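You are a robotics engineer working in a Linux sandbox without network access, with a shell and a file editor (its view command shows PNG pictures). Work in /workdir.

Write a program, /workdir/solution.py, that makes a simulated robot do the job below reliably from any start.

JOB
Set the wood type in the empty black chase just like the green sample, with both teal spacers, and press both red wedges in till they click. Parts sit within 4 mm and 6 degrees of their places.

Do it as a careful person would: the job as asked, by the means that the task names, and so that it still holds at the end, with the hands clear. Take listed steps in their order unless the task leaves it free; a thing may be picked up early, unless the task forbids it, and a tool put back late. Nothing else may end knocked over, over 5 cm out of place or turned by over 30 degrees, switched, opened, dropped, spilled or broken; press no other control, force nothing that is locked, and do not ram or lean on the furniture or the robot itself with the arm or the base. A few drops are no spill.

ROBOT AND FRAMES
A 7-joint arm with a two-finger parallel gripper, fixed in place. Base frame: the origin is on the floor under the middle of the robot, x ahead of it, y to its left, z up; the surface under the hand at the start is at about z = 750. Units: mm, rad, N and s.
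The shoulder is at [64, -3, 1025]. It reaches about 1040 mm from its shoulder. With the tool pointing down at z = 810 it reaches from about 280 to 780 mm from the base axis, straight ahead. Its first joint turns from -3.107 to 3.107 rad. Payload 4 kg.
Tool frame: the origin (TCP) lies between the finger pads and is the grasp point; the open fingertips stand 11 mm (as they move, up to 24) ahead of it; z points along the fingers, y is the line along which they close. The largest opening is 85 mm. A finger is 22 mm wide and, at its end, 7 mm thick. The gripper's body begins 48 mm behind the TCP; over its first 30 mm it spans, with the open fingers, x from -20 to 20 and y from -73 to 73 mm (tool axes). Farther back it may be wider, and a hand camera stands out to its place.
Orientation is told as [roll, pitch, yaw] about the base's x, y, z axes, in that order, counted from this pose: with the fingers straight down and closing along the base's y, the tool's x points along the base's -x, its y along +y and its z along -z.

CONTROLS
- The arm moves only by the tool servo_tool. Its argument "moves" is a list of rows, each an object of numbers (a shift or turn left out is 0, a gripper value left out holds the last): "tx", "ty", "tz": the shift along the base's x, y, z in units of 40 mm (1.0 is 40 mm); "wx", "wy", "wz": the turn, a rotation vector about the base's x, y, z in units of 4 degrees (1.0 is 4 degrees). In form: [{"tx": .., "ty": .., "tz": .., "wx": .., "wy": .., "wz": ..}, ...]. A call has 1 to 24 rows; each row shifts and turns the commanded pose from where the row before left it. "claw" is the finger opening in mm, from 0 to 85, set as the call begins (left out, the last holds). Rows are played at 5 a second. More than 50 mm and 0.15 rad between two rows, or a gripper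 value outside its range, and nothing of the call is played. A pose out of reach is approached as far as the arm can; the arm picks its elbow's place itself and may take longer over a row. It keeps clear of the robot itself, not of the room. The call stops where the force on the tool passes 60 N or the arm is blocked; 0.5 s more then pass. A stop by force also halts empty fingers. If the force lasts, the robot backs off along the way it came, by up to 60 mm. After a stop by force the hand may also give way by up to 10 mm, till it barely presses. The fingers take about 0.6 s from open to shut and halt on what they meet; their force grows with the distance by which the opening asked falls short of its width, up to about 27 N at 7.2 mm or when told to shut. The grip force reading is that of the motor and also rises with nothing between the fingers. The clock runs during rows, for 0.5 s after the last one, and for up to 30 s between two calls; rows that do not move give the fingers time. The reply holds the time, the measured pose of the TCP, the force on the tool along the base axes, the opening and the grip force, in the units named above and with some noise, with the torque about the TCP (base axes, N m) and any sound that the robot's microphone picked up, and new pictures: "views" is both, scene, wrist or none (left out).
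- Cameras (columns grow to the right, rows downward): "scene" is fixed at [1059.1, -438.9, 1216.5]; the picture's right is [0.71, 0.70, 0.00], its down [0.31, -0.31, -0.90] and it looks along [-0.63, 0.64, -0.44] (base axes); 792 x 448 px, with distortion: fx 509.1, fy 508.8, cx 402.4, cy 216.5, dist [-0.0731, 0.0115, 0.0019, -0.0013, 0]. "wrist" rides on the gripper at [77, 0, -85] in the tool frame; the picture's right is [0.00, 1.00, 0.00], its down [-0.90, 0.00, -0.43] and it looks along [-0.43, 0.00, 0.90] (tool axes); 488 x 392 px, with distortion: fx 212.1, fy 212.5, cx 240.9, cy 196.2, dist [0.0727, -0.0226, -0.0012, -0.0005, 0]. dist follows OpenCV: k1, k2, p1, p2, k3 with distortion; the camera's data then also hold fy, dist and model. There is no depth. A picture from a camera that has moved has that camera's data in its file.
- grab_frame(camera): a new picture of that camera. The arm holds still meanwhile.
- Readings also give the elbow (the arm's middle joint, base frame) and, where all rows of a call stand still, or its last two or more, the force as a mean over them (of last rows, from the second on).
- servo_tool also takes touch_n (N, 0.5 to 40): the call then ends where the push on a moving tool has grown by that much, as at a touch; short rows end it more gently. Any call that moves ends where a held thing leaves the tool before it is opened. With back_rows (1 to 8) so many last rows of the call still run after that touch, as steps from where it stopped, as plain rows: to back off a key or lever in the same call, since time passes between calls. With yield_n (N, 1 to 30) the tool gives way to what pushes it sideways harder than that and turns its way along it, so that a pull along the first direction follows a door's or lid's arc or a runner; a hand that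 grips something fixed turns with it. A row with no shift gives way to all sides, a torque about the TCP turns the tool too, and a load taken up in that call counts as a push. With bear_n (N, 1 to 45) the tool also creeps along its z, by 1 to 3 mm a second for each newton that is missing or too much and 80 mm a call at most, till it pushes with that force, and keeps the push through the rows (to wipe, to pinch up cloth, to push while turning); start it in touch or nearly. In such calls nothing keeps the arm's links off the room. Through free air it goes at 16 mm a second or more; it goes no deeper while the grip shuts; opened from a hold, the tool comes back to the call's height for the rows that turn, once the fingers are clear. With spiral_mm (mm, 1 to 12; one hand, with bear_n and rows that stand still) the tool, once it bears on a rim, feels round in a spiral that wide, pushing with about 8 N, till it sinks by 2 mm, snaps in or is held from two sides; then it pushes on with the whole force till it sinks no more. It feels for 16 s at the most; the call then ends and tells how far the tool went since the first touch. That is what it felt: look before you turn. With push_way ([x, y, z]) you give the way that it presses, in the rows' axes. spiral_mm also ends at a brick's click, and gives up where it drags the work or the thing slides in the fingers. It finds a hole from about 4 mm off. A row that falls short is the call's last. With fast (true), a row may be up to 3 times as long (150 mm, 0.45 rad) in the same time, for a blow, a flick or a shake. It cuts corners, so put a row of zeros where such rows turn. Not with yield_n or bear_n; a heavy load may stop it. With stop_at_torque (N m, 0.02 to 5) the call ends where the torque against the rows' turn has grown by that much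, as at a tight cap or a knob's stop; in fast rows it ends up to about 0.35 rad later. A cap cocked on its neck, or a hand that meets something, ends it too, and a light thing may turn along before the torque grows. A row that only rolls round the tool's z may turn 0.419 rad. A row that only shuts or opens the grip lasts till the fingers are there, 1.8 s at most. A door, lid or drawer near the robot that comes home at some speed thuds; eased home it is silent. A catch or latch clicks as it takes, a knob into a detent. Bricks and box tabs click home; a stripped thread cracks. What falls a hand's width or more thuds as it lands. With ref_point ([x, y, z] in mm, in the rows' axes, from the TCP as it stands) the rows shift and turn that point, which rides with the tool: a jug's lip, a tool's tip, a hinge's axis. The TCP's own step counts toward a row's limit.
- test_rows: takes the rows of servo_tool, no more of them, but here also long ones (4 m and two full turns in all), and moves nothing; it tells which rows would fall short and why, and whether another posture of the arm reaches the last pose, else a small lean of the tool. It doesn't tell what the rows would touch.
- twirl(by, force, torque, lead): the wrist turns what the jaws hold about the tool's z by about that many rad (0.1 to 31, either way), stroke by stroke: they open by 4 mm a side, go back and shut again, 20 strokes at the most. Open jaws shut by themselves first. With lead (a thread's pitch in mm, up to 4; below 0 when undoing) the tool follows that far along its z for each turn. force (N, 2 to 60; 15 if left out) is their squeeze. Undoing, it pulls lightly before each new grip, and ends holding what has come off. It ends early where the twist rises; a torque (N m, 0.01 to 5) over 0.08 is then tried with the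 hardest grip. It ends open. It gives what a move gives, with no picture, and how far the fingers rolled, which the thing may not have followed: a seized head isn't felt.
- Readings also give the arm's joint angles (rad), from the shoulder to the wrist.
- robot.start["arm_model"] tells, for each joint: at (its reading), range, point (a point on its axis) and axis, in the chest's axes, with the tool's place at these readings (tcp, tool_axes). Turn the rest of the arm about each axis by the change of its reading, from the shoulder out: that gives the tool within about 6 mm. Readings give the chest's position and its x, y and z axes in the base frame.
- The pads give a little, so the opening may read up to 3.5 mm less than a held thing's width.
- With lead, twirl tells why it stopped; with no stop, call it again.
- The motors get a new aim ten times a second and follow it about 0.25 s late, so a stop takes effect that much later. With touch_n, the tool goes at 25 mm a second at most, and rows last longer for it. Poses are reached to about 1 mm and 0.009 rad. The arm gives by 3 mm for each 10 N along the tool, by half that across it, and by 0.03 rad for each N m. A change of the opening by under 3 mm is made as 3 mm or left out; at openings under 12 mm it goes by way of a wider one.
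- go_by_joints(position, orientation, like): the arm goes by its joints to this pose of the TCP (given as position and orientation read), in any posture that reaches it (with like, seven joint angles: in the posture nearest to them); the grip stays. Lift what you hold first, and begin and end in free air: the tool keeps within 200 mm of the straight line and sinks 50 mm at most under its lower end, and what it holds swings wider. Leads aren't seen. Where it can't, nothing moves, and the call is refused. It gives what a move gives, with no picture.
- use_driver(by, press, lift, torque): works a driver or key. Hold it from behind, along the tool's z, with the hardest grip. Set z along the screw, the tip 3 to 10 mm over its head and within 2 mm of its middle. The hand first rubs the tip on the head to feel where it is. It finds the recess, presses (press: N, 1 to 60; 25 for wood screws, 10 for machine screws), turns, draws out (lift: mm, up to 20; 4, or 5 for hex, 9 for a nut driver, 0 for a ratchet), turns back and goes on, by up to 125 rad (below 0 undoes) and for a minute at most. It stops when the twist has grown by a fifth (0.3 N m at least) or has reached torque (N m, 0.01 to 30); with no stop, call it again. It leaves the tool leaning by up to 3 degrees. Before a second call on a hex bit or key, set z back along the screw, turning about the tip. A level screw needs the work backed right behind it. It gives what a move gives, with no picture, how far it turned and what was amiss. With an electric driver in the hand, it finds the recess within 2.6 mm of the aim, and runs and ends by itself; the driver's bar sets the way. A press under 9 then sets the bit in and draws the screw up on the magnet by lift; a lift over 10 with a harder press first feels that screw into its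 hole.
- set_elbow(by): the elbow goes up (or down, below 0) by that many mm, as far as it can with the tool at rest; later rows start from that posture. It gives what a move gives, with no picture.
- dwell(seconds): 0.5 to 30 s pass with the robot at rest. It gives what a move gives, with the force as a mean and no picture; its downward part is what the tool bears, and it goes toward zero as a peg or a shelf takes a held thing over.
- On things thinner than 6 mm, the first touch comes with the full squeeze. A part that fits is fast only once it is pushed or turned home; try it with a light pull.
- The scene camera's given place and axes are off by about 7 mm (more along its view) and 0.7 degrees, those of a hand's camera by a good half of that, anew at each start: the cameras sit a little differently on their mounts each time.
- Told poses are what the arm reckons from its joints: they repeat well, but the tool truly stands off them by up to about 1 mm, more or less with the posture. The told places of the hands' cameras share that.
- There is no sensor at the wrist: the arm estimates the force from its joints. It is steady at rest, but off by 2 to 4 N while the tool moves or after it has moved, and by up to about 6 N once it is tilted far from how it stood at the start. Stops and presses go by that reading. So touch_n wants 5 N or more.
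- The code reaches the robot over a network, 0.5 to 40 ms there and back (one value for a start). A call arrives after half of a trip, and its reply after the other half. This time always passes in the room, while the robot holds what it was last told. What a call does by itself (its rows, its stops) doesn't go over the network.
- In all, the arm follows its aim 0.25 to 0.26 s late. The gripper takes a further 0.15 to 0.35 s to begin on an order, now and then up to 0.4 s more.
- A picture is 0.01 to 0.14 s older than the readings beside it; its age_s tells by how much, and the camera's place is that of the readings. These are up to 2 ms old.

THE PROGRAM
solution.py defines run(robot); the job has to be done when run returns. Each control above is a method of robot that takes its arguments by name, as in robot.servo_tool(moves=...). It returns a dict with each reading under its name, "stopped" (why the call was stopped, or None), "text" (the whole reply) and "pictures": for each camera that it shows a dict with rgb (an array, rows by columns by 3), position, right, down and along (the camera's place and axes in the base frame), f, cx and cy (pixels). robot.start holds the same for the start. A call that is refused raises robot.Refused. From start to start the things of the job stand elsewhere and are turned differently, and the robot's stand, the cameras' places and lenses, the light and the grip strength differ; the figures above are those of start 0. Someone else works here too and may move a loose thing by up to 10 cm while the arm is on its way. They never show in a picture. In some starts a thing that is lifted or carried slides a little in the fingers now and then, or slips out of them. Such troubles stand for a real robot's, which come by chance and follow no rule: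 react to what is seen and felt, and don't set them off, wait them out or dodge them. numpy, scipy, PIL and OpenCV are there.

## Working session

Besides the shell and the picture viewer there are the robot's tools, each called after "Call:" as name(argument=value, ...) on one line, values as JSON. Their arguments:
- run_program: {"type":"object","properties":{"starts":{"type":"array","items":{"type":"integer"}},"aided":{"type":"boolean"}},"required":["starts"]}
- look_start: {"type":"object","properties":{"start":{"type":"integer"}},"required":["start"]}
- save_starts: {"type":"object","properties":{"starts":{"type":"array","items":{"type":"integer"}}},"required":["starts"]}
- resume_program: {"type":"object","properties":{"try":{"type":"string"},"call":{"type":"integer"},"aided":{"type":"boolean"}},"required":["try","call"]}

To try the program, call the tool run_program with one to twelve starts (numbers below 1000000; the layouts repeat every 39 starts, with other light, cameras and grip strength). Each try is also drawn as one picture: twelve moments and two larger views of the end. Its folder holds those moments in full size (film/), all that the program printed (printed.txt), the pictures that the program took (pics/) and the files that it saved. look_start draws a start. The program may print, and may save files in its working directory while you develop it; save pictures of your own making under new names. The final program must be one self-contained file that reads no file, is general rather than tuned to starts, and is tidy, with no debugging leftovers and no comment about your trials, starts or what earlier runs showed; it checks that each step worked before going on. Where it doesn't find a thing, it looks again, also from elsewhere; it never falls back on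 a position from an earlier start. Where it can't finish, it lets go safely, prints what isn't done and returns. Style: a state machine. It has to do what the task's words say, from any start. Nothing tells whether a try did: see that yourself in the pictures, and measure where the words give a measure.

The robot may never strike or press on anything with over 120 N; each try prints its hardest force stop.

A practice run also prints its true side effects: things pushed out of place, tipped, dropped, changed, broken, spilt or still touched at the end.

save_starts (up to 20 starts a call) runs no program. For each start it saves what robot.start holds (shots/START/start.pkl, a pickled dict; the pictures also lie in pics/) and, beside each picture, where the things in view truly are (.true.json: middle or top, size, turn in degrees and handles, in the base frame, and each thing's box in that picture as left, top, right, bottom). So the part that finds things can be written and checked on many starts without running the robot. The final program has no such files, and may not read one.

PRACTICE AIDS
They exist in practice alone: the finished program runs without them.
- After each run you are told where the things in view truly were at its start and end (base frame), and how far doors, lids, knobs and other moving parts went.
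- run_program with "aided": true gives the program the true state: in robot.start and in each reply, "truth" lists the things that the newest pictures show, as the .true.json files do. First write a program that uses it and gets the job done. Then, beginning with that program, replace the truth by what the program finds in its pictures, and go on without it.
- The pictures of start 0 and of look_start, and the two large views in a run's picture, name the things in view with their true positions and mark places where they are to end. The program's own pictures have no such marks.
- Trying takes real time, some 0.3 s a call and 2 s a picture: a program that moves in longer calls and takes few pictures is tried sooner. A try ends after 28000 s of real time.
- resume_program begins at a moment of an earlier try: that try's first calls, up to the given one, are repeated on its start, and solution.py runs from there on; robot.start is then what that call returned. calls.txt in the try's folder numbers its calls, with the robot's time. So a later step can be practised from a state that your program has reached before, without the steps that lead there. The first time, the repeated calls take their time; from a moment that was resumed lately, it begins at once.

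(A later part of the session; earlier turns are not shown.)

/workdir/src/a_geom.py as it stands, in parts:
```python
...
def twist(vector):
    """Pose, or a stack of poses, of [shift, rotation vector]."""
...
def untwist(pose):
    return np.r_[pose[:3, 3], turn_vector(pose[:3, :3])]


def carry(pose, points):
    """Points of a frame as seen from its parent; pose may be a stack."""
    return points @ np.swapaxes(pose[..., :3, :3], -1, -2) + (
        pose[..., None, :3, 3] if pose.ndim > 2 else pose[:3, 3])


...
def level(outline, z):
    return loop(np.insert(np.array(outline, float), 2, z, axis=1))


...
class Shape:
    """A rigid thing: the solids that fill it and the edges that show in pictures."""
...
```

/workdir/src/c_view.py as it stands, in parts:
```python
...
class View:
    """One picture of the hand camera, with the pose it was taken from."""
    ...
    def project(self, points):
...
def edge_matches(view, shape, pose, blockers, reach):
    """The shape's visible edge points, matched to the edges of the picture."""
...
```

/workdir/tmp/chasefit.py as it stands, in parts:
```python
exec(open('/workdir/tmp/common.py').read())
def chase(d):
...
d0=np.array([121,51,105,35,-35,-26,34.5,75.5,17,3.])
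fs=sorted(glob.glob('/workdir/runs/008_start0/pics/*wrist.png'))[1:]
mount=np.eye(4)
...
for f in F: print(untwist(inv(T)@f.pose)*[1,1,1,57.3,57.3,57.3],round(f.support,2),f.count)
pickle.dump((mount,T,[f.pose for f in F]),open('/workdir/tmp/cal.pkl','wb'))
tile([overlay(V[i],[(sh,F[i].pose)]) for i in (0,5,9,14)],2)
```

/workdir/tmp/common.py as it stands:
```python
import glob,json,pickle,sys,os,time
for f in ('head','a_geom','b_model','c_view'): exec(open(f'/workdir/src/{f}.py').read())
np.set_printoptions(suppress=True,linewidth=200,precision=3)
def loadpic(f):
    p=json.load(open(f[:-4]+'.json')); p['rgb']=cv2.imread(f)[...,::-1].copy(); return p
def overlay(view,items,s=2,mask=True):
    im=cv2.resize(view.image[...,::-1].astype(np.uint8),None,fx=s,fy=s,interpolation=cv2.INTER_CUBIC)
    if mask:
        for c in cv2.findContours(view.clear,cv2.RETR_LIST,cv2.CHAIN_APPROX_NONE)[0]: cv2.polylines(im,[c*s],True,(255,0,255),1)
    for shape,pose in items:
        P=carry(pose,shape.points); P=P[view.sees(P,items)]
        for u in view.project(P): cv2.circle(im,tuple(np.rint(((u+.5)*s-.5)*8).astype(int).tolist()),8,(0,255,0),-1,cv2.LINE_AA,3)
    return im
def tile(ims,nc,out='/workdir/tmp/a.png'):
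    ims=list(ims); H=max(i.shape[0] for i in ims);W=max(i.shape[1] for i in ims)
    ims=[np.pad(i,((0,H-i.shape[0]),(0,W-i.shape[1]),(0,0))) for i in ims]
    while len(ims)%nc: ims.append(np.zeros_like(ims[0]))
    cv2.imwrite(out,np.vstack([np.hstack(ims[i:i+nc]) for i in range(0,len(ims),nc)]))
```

View /workdir/tmp/a.png

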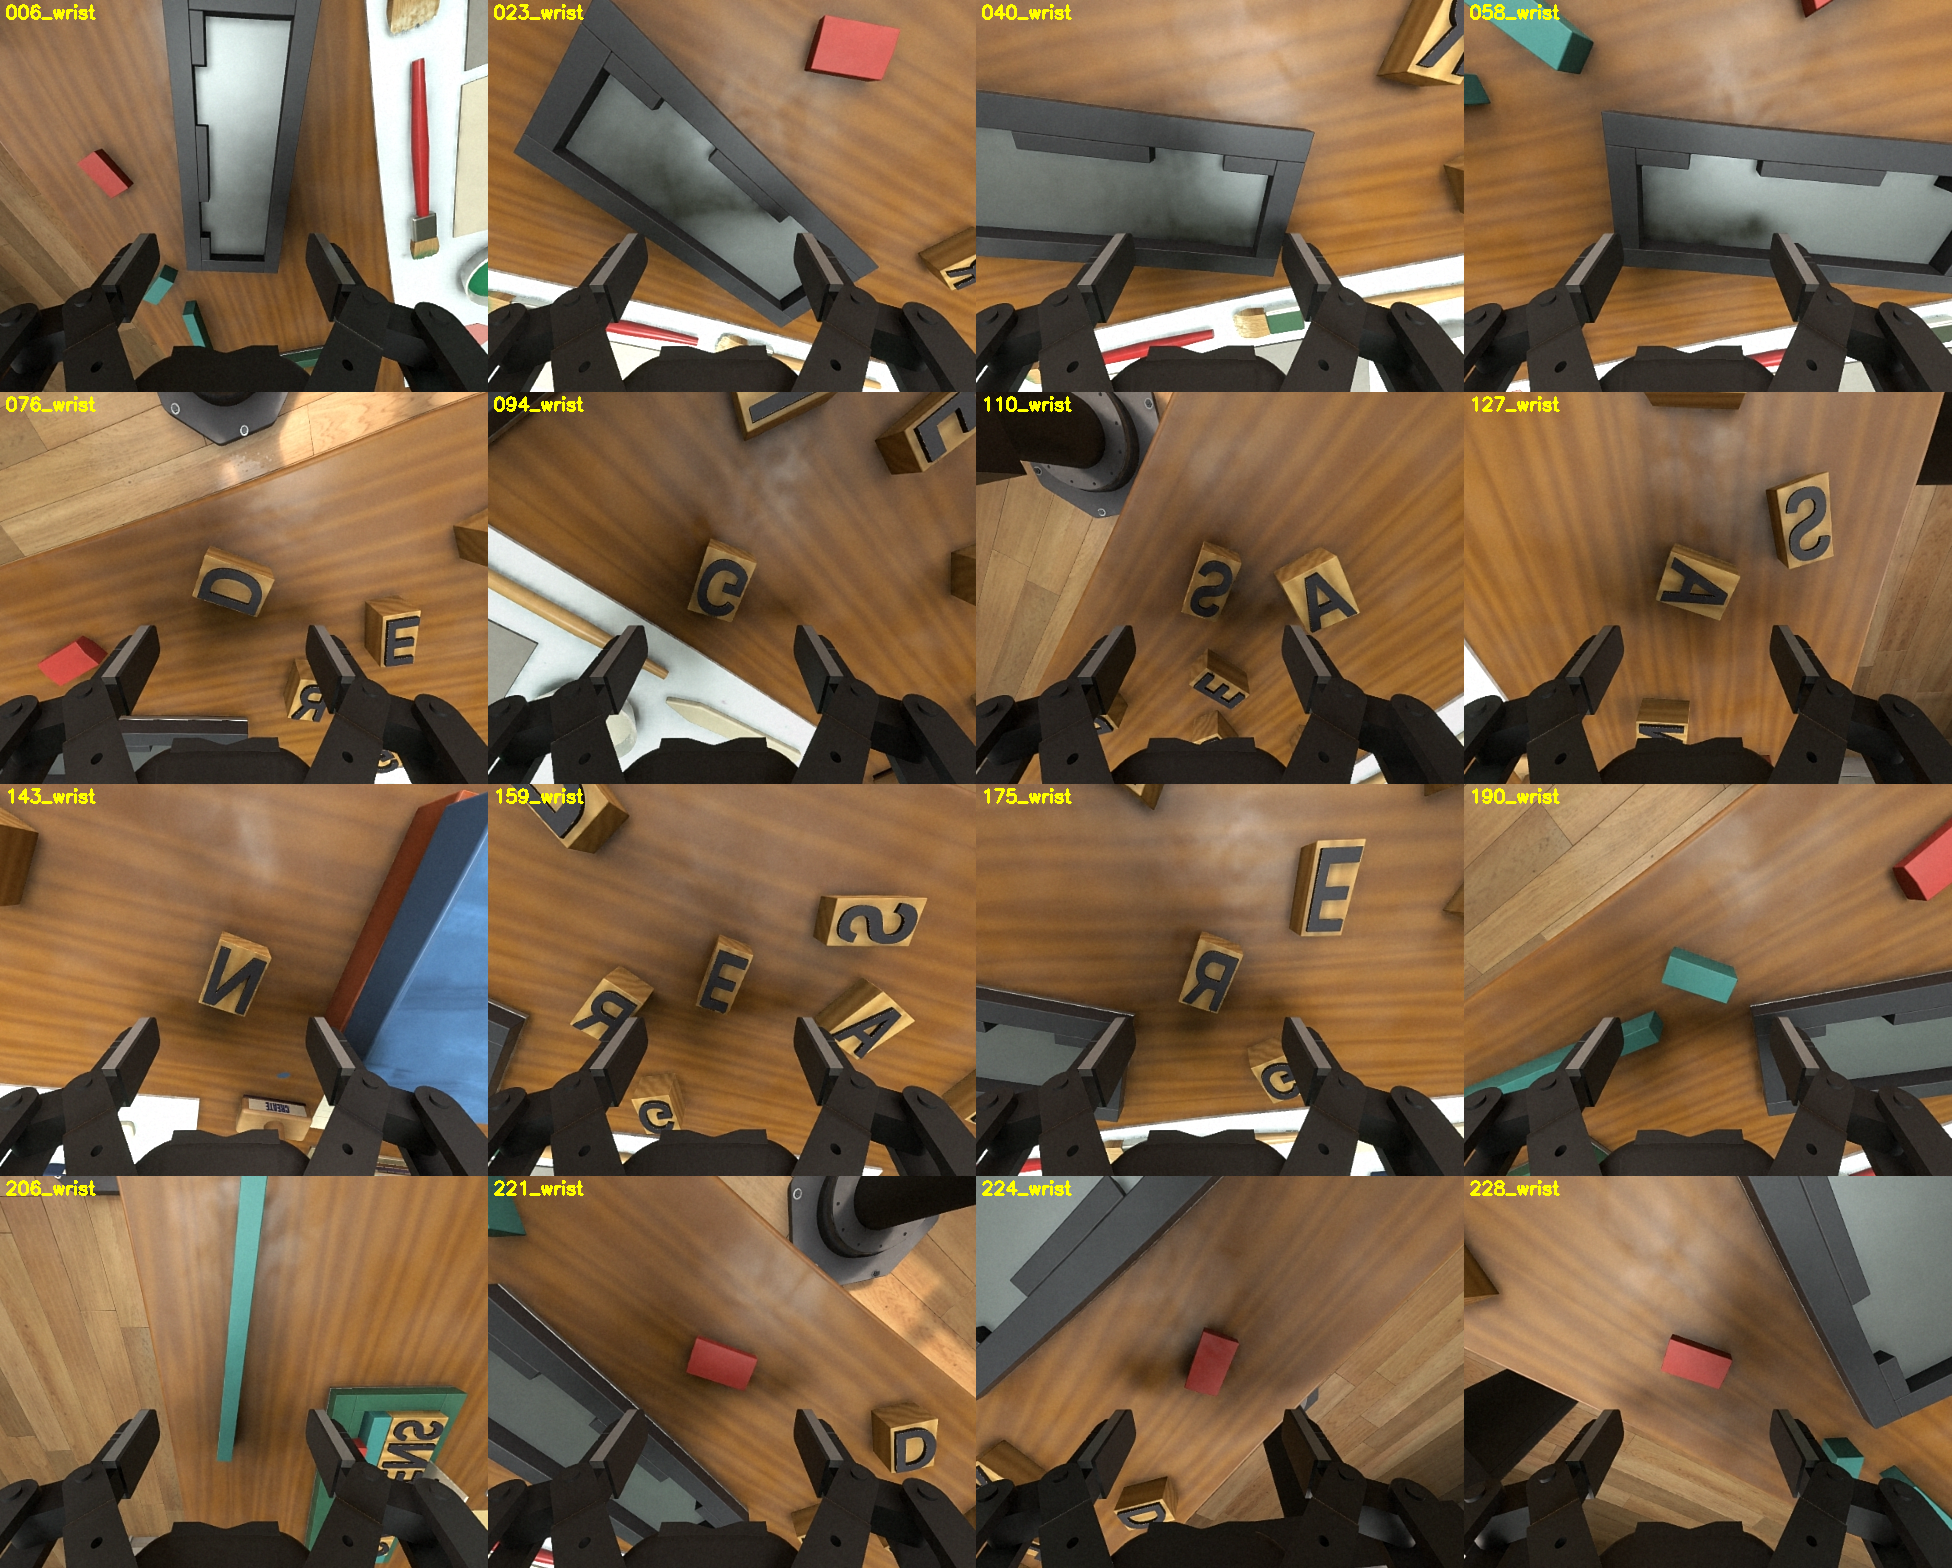

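```bash
cd /workdir; cat > tmp/chasefit2.py <<'EOF'
exec(open('/workdir/tmp/common.py').read())
def lines(d):
    X,Y,x,yb,yf,yl,p0,p1,h,fl,hl=d
    out=level([(-X,-Y),(X,-Y),(X,Y),(-X,Y)],h)
    inner=[(-x,yb),(x,yb),(x,yl),(p1,yl),(p1,yf),(p0,yf),(p0,yl),(-p0,yl),(-p0,yf),(-p1,yf),(-p1,yl),(-x,yl)]
    top=level(inner,hl)
    tt=level(inner,h)
    for k in (0,1,11,4,8): top[k]=tt[k]
    return out+top+level(inner,fl)+level([(-X,-Y),(X,-Y),(X,Y),(-X,Y)],0)
def chase(d):
    X,Y,x,yb,yf,yl,p0,p1,h,fl,hl=d
    solids=[box(-X,X,yb,Y,0,h),box(-X,X,-Y,yf,0,h),box(-X,-x,-Y,Y,0,h),box(x,X,-Y,Y,0,h),box(-p0,p0,-Y,yl,0,hl),box(p1,X,-Y,yl,0,hl),box(-X,-p1,-Y,yl,0,hl)]
    return Shape(solids,lines(d),2.0)
d=np.array([121,51,105,35,-35,-26,34.5,75.5,17,3.,17])
fs=sorted(glob.glob('/workdir/runs/008_start0/pics/*wrist.png'))[1:]
mount,T,_=pickle.load(open('/workdir/tmp/cal.pkl','rb'))
V=[View(loadpic(f),85,mount) for f in fs[:16]]
m0=untwist(mount); x=np.r_[m0,np.zeros(6),d,np.zeros(16*6)]
for it,reach in enumerate((4,3,3,2,2,1.5,1.5)):
    d=x[12:23]; sh=chase(d); mount[:]=twist(x[:6]); P=T@twist(x[6:12]); L=np.array(lines(d))
    frac=norm(sh.points-L[sh.numbers,0],axis=1)/norm(L[sh.numbers,1]-L[sh.numbers,0],axis=1)
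    M=[]
    for i,v in enumerate(V):
        Pi=P@twist(x[23+6*i:29+6*i])
        c,n,o,w=edge_matches(v,sh,Pi,[],reach)
        M.append((c,n,(v.project(carry(Pi,sh.points[c]))*n).sum(1)+o,w))
    def res(x,full=False):
        L=np.array(lines(x[12:23])); pts=L[sh.numbers,0]+frac[:,None]*(L[sh.numbers,1]-L[sh.numbers,0])
        mount[:]=twist(x[:6]); P=T@twist(x[6:12]); out=[]
        for i,(v,(c,n,t,w)) in enumerate(zip(V,M)):
            out.append(((v.project(carry(P@twist(x[23+6*i:29+6*i]),pts[c]))*n).sum(1)-t)*(1 if full else np.sqrt(w)))
        if full: return out
        return np.concatenate(out+[x[:3]/4*.3,[(P[2,3]+x[20]-767)*1.0],(x[23:].reshape(-1,6)/[.3,.3,.3,.002,.002,.002]).ravel()*.4])
    r=least_squares(res,x,loss='cauchy',f_scale=.4,max_nfev=6,x_scale=np.r_[np.tile([1,1,1,.01,.01,.01],2),np.ones(11),np.tile([1,1,1,.01,.01,.01],16)]); x=r.x
    print(x[:6],(T@twist(x[6:12]))[:3,3],x[12:23],flush=True)
R=res(x,True)
N=np.concatenate([sh.numbers[m[0]] for m in M]);W=np.concatenate([m[3] for m in M]);R=np.concatenate(R)
for k in np.unique(N): s=(N==k)&(W>.1); print(k,L[k].ravel().round(1),(N==k).sum(),s.sum(),np.round(np.percentile(R[s],[15,50,85]),2) if s.any() else '')
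print(x[23:].reshape(-1,6)*[1,1,1,57,57,57])
P=T@twist(x[6:12]); print(untwist(P))
pickle.dump((twist(x[:6]),P,x),open('/workdir/tmp/cal2.pkl','wb'))
sh=chase(x[12:23])
tile([overlay(V[i],[(sh,P@twist(x[23+6*i:29+6*i]))],3,False) for i in (5,14)],1)
EOF
time python tmp/chasefit2.py
```

```text
[ 4.536 -0.238 -1.302  0.009  0.004 -0.001] [565.482 220.621 746.575] [121.12   51.053 105.186  35.414 -34.601 -25.373  34.332  75.746  15.69    4.935  16.545]
[ 4.541 -0.399 -1.015  0.007  0.004 -0.001] [565.64  220.372 746.898] [121.149  50.832 105.479  35.127 -34.438 -25.077  34.377  75.684  16.183   4.646  16.411]
[ 4.521 -0.362 -0.99   0.008  0.004 -0.001] [565.604 220.425 746.911] [121.168  50.844 105.382  35.135 -34.418 -25.057  34.351  75.73   16.052   4.599  16.333]
[ 4.649 -6.383 11.645  0.008  0.003 -0.001] [565.531 220.382 735.667] [121.123  50.83  105.338  35.141 -34.364 -25.014  34.305  75.663  13.428   1.96   13.705]
[ 4.649 -6.383 11.645  0.008  0.003 -0.001] [565.531 220.382 735.667] [121.123  50.83  105.338  35.141 -34.364 -25.014  34.305  75.663  13.428   1.96   13.705]
[ 4.649 -6.383 11.645  0.008  0.003 -0.001] [565.531 220.382 735.667] [121.123  50.83  105.338  35.141 -34.364 -25.014  34.305  75.663  13.428   1.96   13.705]
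[ 4.649 -6.383 11.645  0.008  0.003 -0.001] [565.531 220.382 735.667] [121.123  50.83  105.338  35.141 -34.364 -25.014  34.305  75.663  13.428   1.96   13.705]
0 [-121.1  -50.8   13.4  121.1  -50.8   13.4] 921 918 [-0.28 -0.02  0.41]
1 [121.1 -50.8  13.4 121.1  50.8  13.4] 424 388 [-0.25  0.    0.18]
2 [ 121.1   50.8   13.4 -121.1   50.8   13.4] 1618 1589 [-0.3   0.03  0.34]
3 [-121.1   50.8   13.4 -121.1  -50.8   13.4] 417 387 [-0.15  0.01  0.36]
4 [-105.3   35.1   13.4  105.3   35.1   13.4] 1479 1450 [-0.21  0.06  0.39]
5 [105.3  35.1  13.4 105.3 -25.   13.4] 357 339 [-0.23 -0.01  0.22]
6 [105.3 -25.   13.7  75.7 -25.   13.7] 186 176 [-0.24 -0.04  0.07]
7 [ 75.7 -25.   13.7  75.7 -34.4  13.7] 65 65 [-0.34  0.04  0.31]
8 [ 75.7 -34.4  13.4  34.3 -34.4  13.4] 296 296 [-0.28 -0.08  0.15]
9 [ 34.3 -34.4  13.7  34.3 -25.   13.7] 75 75 [-0.33 -0.04  0.41]
10 [ 34.3 -25.   13.7 -34.3 -25.   13.7] 527 527 [-0.23 -0.02  0.18]
11 [-34.3 -25.   13.7 -34.3 -34.4  13.7] 75 75 [-0.21 -0.01  0.33]
12 [-34.3 -34.4  13.4 -75.7 -34.4  13.4] 304 304 [-0.25 -0.08  0.25]
13 [-75.7 -34.4  13.7 -75.7 -25.   13.7] 60 60 [-0.53  0.04  0.45]
14 [ -75.7  -25.    13.7 -105.3  -25.    13.7] 180 169 [-0.28 -0.03  0.16]
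15 [-105.3  -25.    13.4 -105.3   35.1   13.4] 358 339 [-0.23 -0.01  0.18]
16 [-105.3   35.1    2.   105.3   35.1    2. ] 1046 1032 [-0.16 -0.04  0.12]
17 [105.3  35.1   2.  105.3 -25.    2. ] 319 312 [-0.12  0.05  0.35]
18 [105.3 -25.    2.   75.7 -25.    2. ] 147 139 [-0.1   0.02  0.26]
19 [ 75.7 -25.    2.   75.7 -34.4   2. ] 59 57 [-0.4  -0.08  0.28]
20 [ 75.7 -34.4   2.   34.3 -34.4   2. ] 186 186 [-0.04  0.05  0.22]
21 [ 34.3 -34.4   2.   34.3 -25.    2. ] 27 26 [-0.36 -0.03  0.21]
22 [ 34.3 -25.    2.  -34.3 -25.    2. ] 359 358 [-0.08  0.02  0.3 ]
23 [-34.3 -25.    2.  -34.3 -34.4   2. ] 28 28 [-0.24 -0.01  0.19]
24 [-34.3 -34.4   2.  -75.7 -34.4   2. ] 184 182 [-0.06  0.07  0.32]
25 [-75.7 -34.4   2.  -75.7 -25.    2. ] 59 57 [-0.36 -0.05  0.16]
26 [ -75.7  -25.     2.  -105.3  -25.     2. ] 134 133 [-0.11  0.02  0.19]
27 [-105.3  -25.     2.  -105.3   35.1    2. ] 333 320 [-0.1   0.06  0.3 ]
28 [-121.1  -50.8    0.   121.1  -50.8    0. ] 425 425 [-0.12  0.07  0.25]
29 [121.1 -50.8   0.  121.1  50.8   0. ] 51 51 [-0.45 -0.28 -0.13]
30 [ 121.1   50.8    0.  -121.1   50.8    0. ] 241 203 [-1.15 -0.86  0.56]
31 [-121.1   50.8    0.  -121.1  -50.8    0. ] 51 51 [-0.06  0.04  0.1 ]
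[[-0.151 -0.166 -0.018  0.037  0.333 -0.126]
 [-0.012  0.089 -0.029 -0.036 -0.07   0.038]
 [ 0.041  0.339  0.053  0.088 -0.001 -0.087]
 [-0.11   0.294  0.137  0.026 -0.021  0.044]
 [-0.003  0.016  0.001  0.094 -0.02   0.04 ]
 [ 0.15  -0.174  0.027 -0.01  -0.03  -0.01 ]
 [-0.149 -0.275  0.08  -0.34  -0.023  0.023]
 [-0.035 -0.021 -0.118  0.027  0.032 -0.021]
 [ 0.018 -0.043 -0.194 -0.022 -0.045  0.017]
 [-0.036  0.09  -0.061  0.917  0.077 -0.046]
 [ 0.131  0.061 -0.372 -0.07  -0.069  0.046]
 [ 0.145 -0.025  0.116  0.761 -0.227 -0.074]
 [ 0.108  0.276 -0.149 -0.07  -0.025  0.018]
 [-0.64  -0.002  0.325  1.267  0.072 -0.044]
 [ 0.265 -0.168 -0.017 -0.082  0.005  0.009]
 [-0.066 -0.072  0.424  0.369  0.271  0.072]]
[565.531 220.382 735.667   0.003   0.001  -1.129]
real	0m7.016s
user	0m10.366s
sys	0m0.232s
```

```bash
cd /workdir; cat > tmp/t.py <<'EOF'
exec(open('/workdir/tmp/common.py').read())
fs=sorted(glob.glob('/workdir/runs/008_start0/pics/*wrist.png'))[1:]
ims=[]
for i in (9,13,11,15):
    im=cv2.imread(fs[i]); im=(255*(im/255.)**.55).astype(np.uint8)
    ims.append(cv2.resize(im,None,fx=2,fy=2,interpolation=cv2.INTER_CUBIC))
tile(ims,2)
EOF
python tmp/t.py
```

```text
(no output)
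```

View /workdir/tmp/a.png

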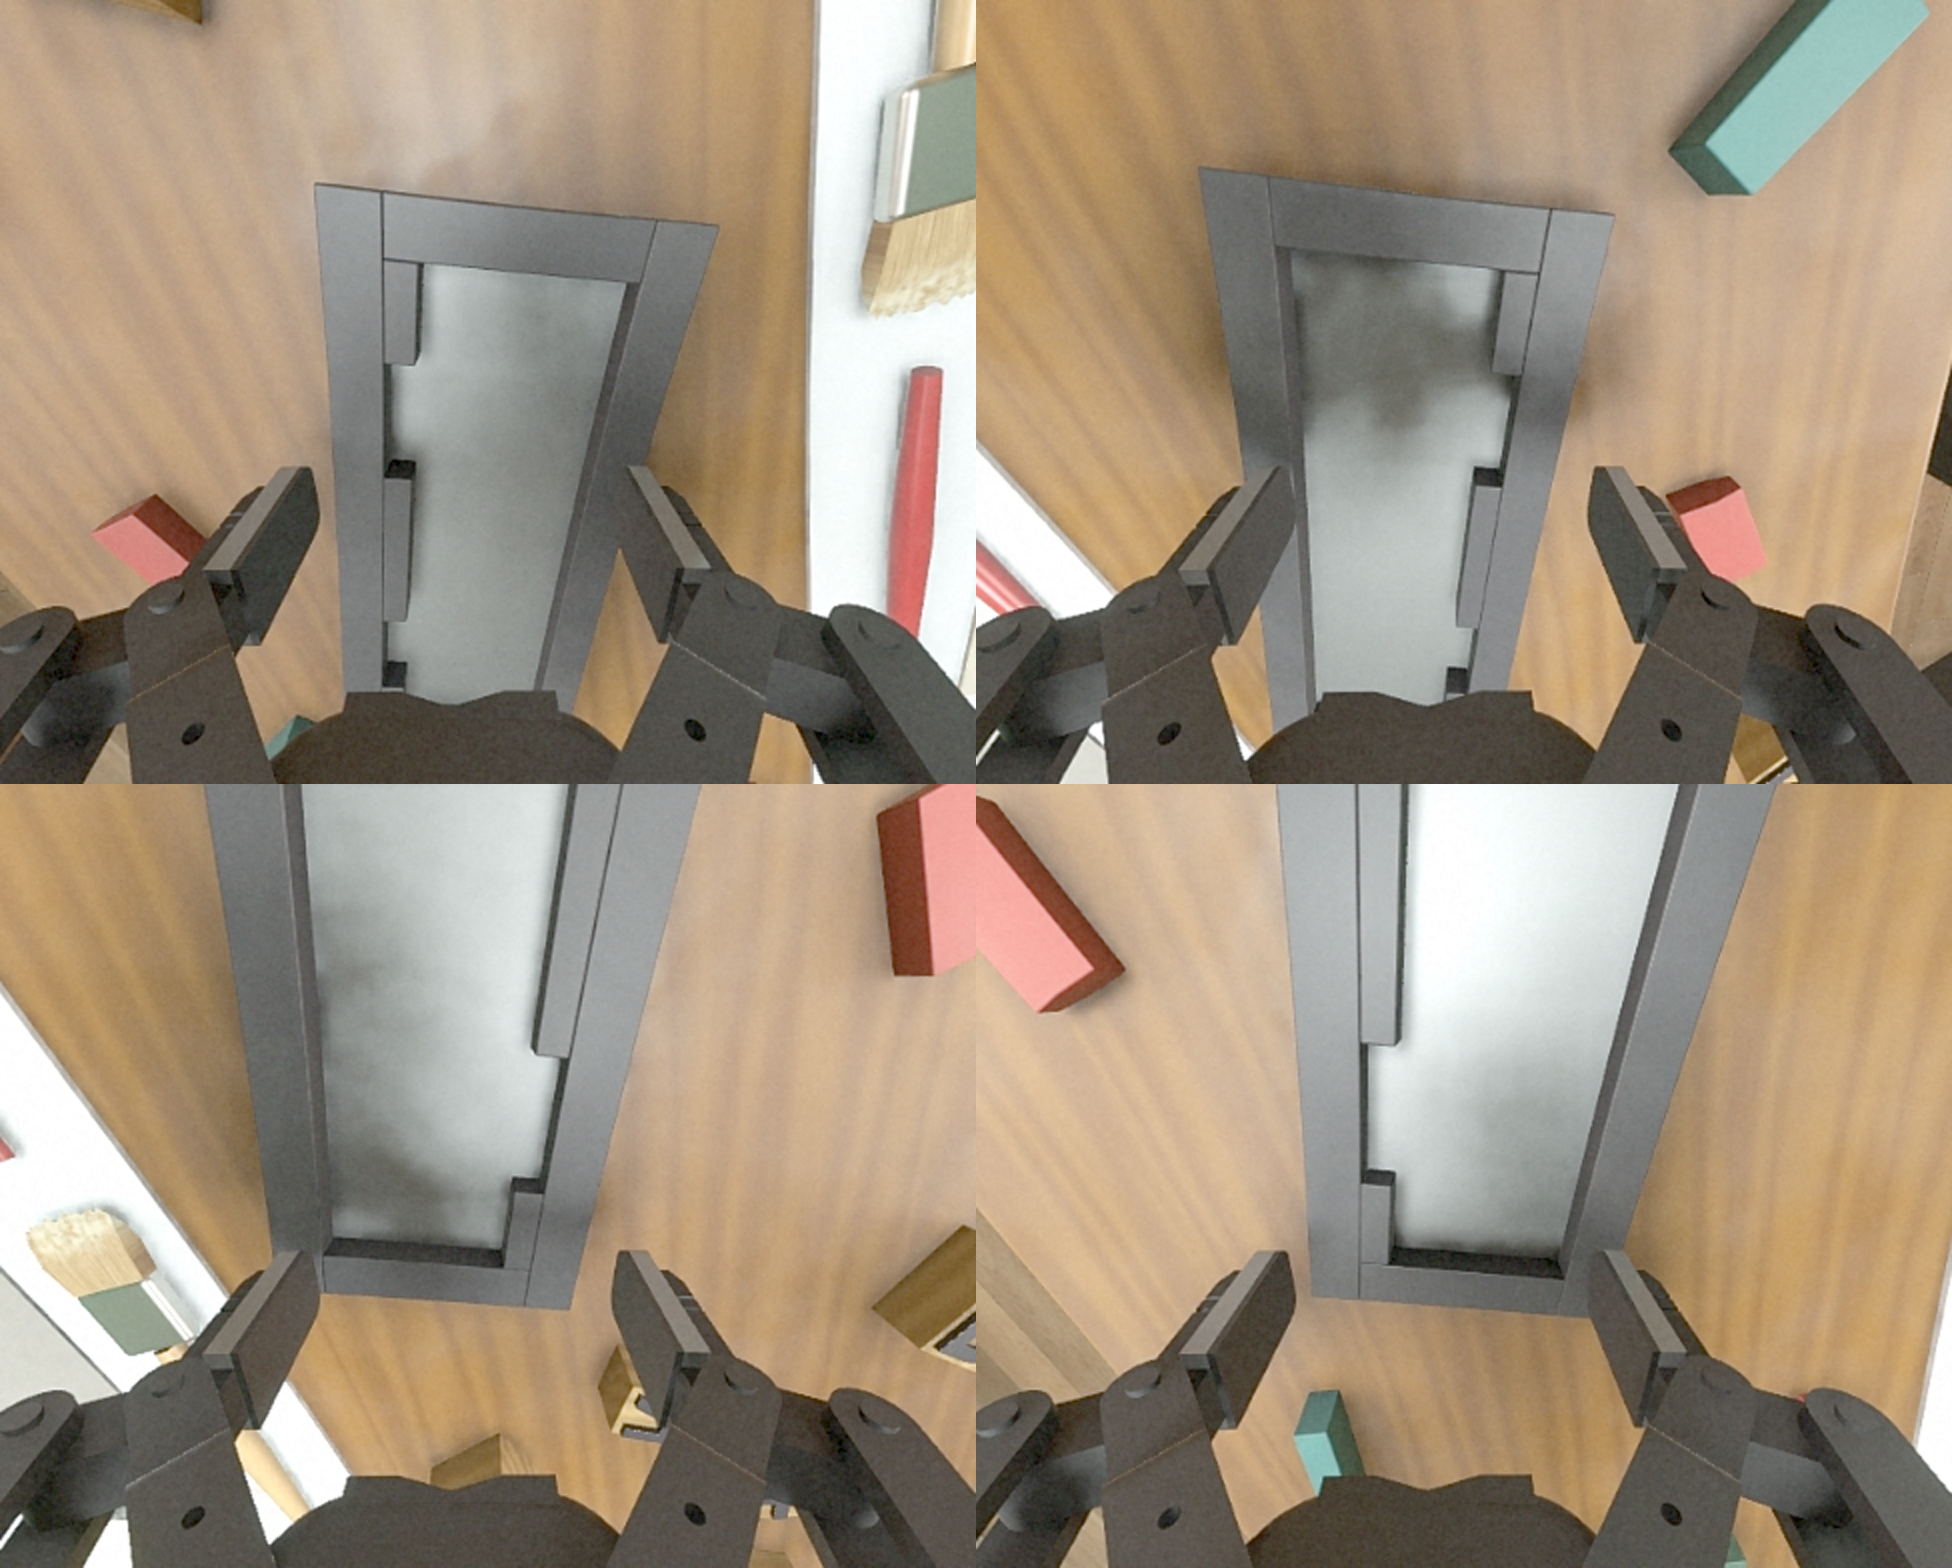

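```bash
cd /workdir; sed -i 's/return out+top+level(inner,fl)+level(.*$/return out+top+level(inner,fl)/; s/(P\[2,3\]+x\[20\]-767)\*1.0/(P[2,3]+x[20]-767)*.01,(x[20]-17)*10,(x[5-3]*.9-x[1]*.43+1)*2/' tmp/chasefit2.py; sed -i 's/^d=np.array(.*/d=np.array([121,51,105.3,35.1,-34.4,-25,34.3,75.7,17,5.,17])/; s/max_nfev=6/max_nfev=15/' tmp/chasefit2.py; python tmp/chasefit2.py
```

```text
[ 4.605 -0.268 -1.218  0.007  0.003 -0.001] [565.547 220.403 746.19 ] [121.186  50.883 105.351  35.177 -34.368 -24.984  34.28   75.646  17.04    5.635  17.454]
[ 4.658 -0.262 -1.235  0.008  0.003 -0.001] [565.525 220.39  746.284] [121.164  50.874 105.358  35.19  -34.348 -24.966  34.292  75.663  17.      5.556  17.359]
[ 4.658 -0.246 -1.228  0.008  0.003 -0.001] [565.526 220.387 746.27 ] [121.168  50.875 105.362  35.192 -34.348 -24.966  34.292  75.663  17.      5.553  17.36 ]
[ 4.663 -0.257 -1.233  0.008  0.003 -0.001] [565.543 220.396 746.284] [121.17   50.862 105.366  35.179 -34.36  -24.988  34.297  75.678  17.      5.542  17.335]
[ 4.659 -0.255 -1.232  0.008  0.003 -0.001] [565.546 220.4   746.296] [121.164  50.854 105.362  35.172 -34.363 -24.99   34.297  75.678  17.      5.541  17.329]
[ 4.642 -0.264 -1.236  0.008  0.003 -0.001] [565.547 220.402 746.311] [121.157  50.846 105.36   35.171 -34.365 -24.997  34.296  75.691  17.      5.534  17.319]
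[ 4.639 -0.265 -1.237  0.008  0.003 -0.001] [565.548 220.403 746.315] [121.155  50.844 105.359  35.169 -34.366 -24.999  34.295  75.693  17.      5.534  17.315]
0 [-121.2  -50.8   17.   121.2  -50.8   17. ] 890 890 [-0.24 -0.01  0.37]
1 [121.2 -50.8  17.  121.2  50.8  17. ] 350 350 [-0.17 -0.02  0.14]
2 [ 121.2   50.8   17.  -121.2   50.8   17. ] 1440 1440 [-0.23  0.04  0.34]
3 [-121.2   50.8   17.  -121.2  -50.8   17. ] 360 360 [-0.14  0.02  0.17]
4 [-105.4   35.2   17.   105.4   35.2   17. ] 1369 1364 [-0.23  0.07  0.37]
5 [105.4  35.2  17.  105.4 -25.   17. ] 326 326 [-0.24 -0.05  0.14]
6 [105.4 -25.   17.3  75.7 -25.   17.3] 171 170 [-0.22 -0.03  0.08]
7 [ 75.7 -25.   17.3  75.7 -34.4  17.3] 60 60 [-0.3   0.06  0.31]
8 [ 75.7 -34.4  17.   34.3 -34.4  17. ] 273 273 [-0.27 -0.09  0.15]
9 [ 34.3 -34.4  17.3  34.3 -25.   17.3] 75 75 [-0.32 -0.    0.42]
10 [ 34.3 -25.   17.3 -34.3 -25.   17.3] 527 527 [-0.24 -0.01  0.22]
11 [-34.3 -25.   17.3 -34.3 -34.4  17.3] 75 75 [-0.21  0.01  0.37]
12 [-34.3 -34.4  17.  -75.7 -34.4  17. ] 277 277 [-0.25 -0.1   0.33]
13 [-75.7 -34.4  17.3 -75.7 -25.   17.3] 55 55 [-0.46  0.05  0.48]
14 [ -75.7  -25.    17.3 -105.4  -25.    17.3] 165 165 [-0.27 -0.01  0.18]
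15 [-105.4  -25.    17.  -105.4   35.2   17. ] 328 328 [-0.21 -0.02  0.22]
16 [-105.4   35.2    5.5  105.4   35.2    5.5] 988 983 [-0.16 -0.03  0.13]
17 [105.4  35.2   5.5 105.4 -25.    5.5] 288 287 [-0.13  0.02  0.23]
18 [105.4 -25.    5.5  75.7 -25.    5.5] 132 129 [-0.1   0.02  0.25]
19 [ 75.7 -25.    5.5  75.7 -34.4   5.5] 51 51 [-0.28 -0.06  0.17]
20 [ 75.7 -34.4   5.5  34.3 -34.4   5.5] 182 182 [-0.04  0.05  0.21]
21 [ 34.3 -34.4   5.5  34.3 -25.    5.5] 27 27 [-0.47 -0.    0.2 ]
22 [ 34.3 -25.    5.5 -34.3 -25.    5.5] 360 359 [-0.09  0.01  0.27]
23 [-34.3 -25.    5.5 -34.3 -34.4   5.5] 28 28 [-0.4  -0.03  0.2 ]
24 [-34.3 -34.4   5.5 -75.7 -34.4   5.5] 177 174 [-0.05  0.06  0.31]
25 [-75.7 -34.4   5.5 -75.7 -25.    5.5] 50 50 [-0.34 -0.03  0.22]
26 [ -75.7  -25.     5.5 -105.4  -25.     5.5] 119 119 [-0.1   0.    0.19]
27 [-105.4  -25.     5.5 -105.4   35.2    5.5] 303 303 [-0.12  0.07  0.25]
[[-0.128 -0.183  0.004  0.018  0.345 -0.107]
 [ 0.027 -0.004 -0.024  0.003 -0.067  0.051]
 [ 0.102  0.328  0.077  0.105  0.011 -0.079]
 [-0.063  0.16   0.185  0.376  0.004  0.052]
 [-0.039  0.09  -0.159  0.137  0.031  0.044]
 [ 0.121 -0.204  0.05  -0.029 -0.01  -0.001]
 [-0.121 -0.37   0.017 -0.339 -0.052  0.053]
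 [ 0.007 -0.091 -0.117  0.016  0.038 -0.018]
 [-0.055 -0.057 -0.146 -0.026 -0.116 -0.065]
 [-0.196  0.136  0.01   0.793  0.08  -0.04 ]
 [ 0.185  0.019 -0.352 -0.102 -0.054  0.049]
 [ 0.211  0.026  0.08   0.8   -0.184 -0.068]
 [ 0.066  0.193 -0.156 -0.08   0.005  0.025]
 [-0.594  0.063  0.272  1.345  0.02  -0.038]
 [ 0.188 -0.212 -0.012 -0.122  0.027  0.011]
 [-0.087 -0.009  0.429  0.38   0.3    0.082]]
[565.548 220.403 746.315   0.003   0.001  -1.129]
```

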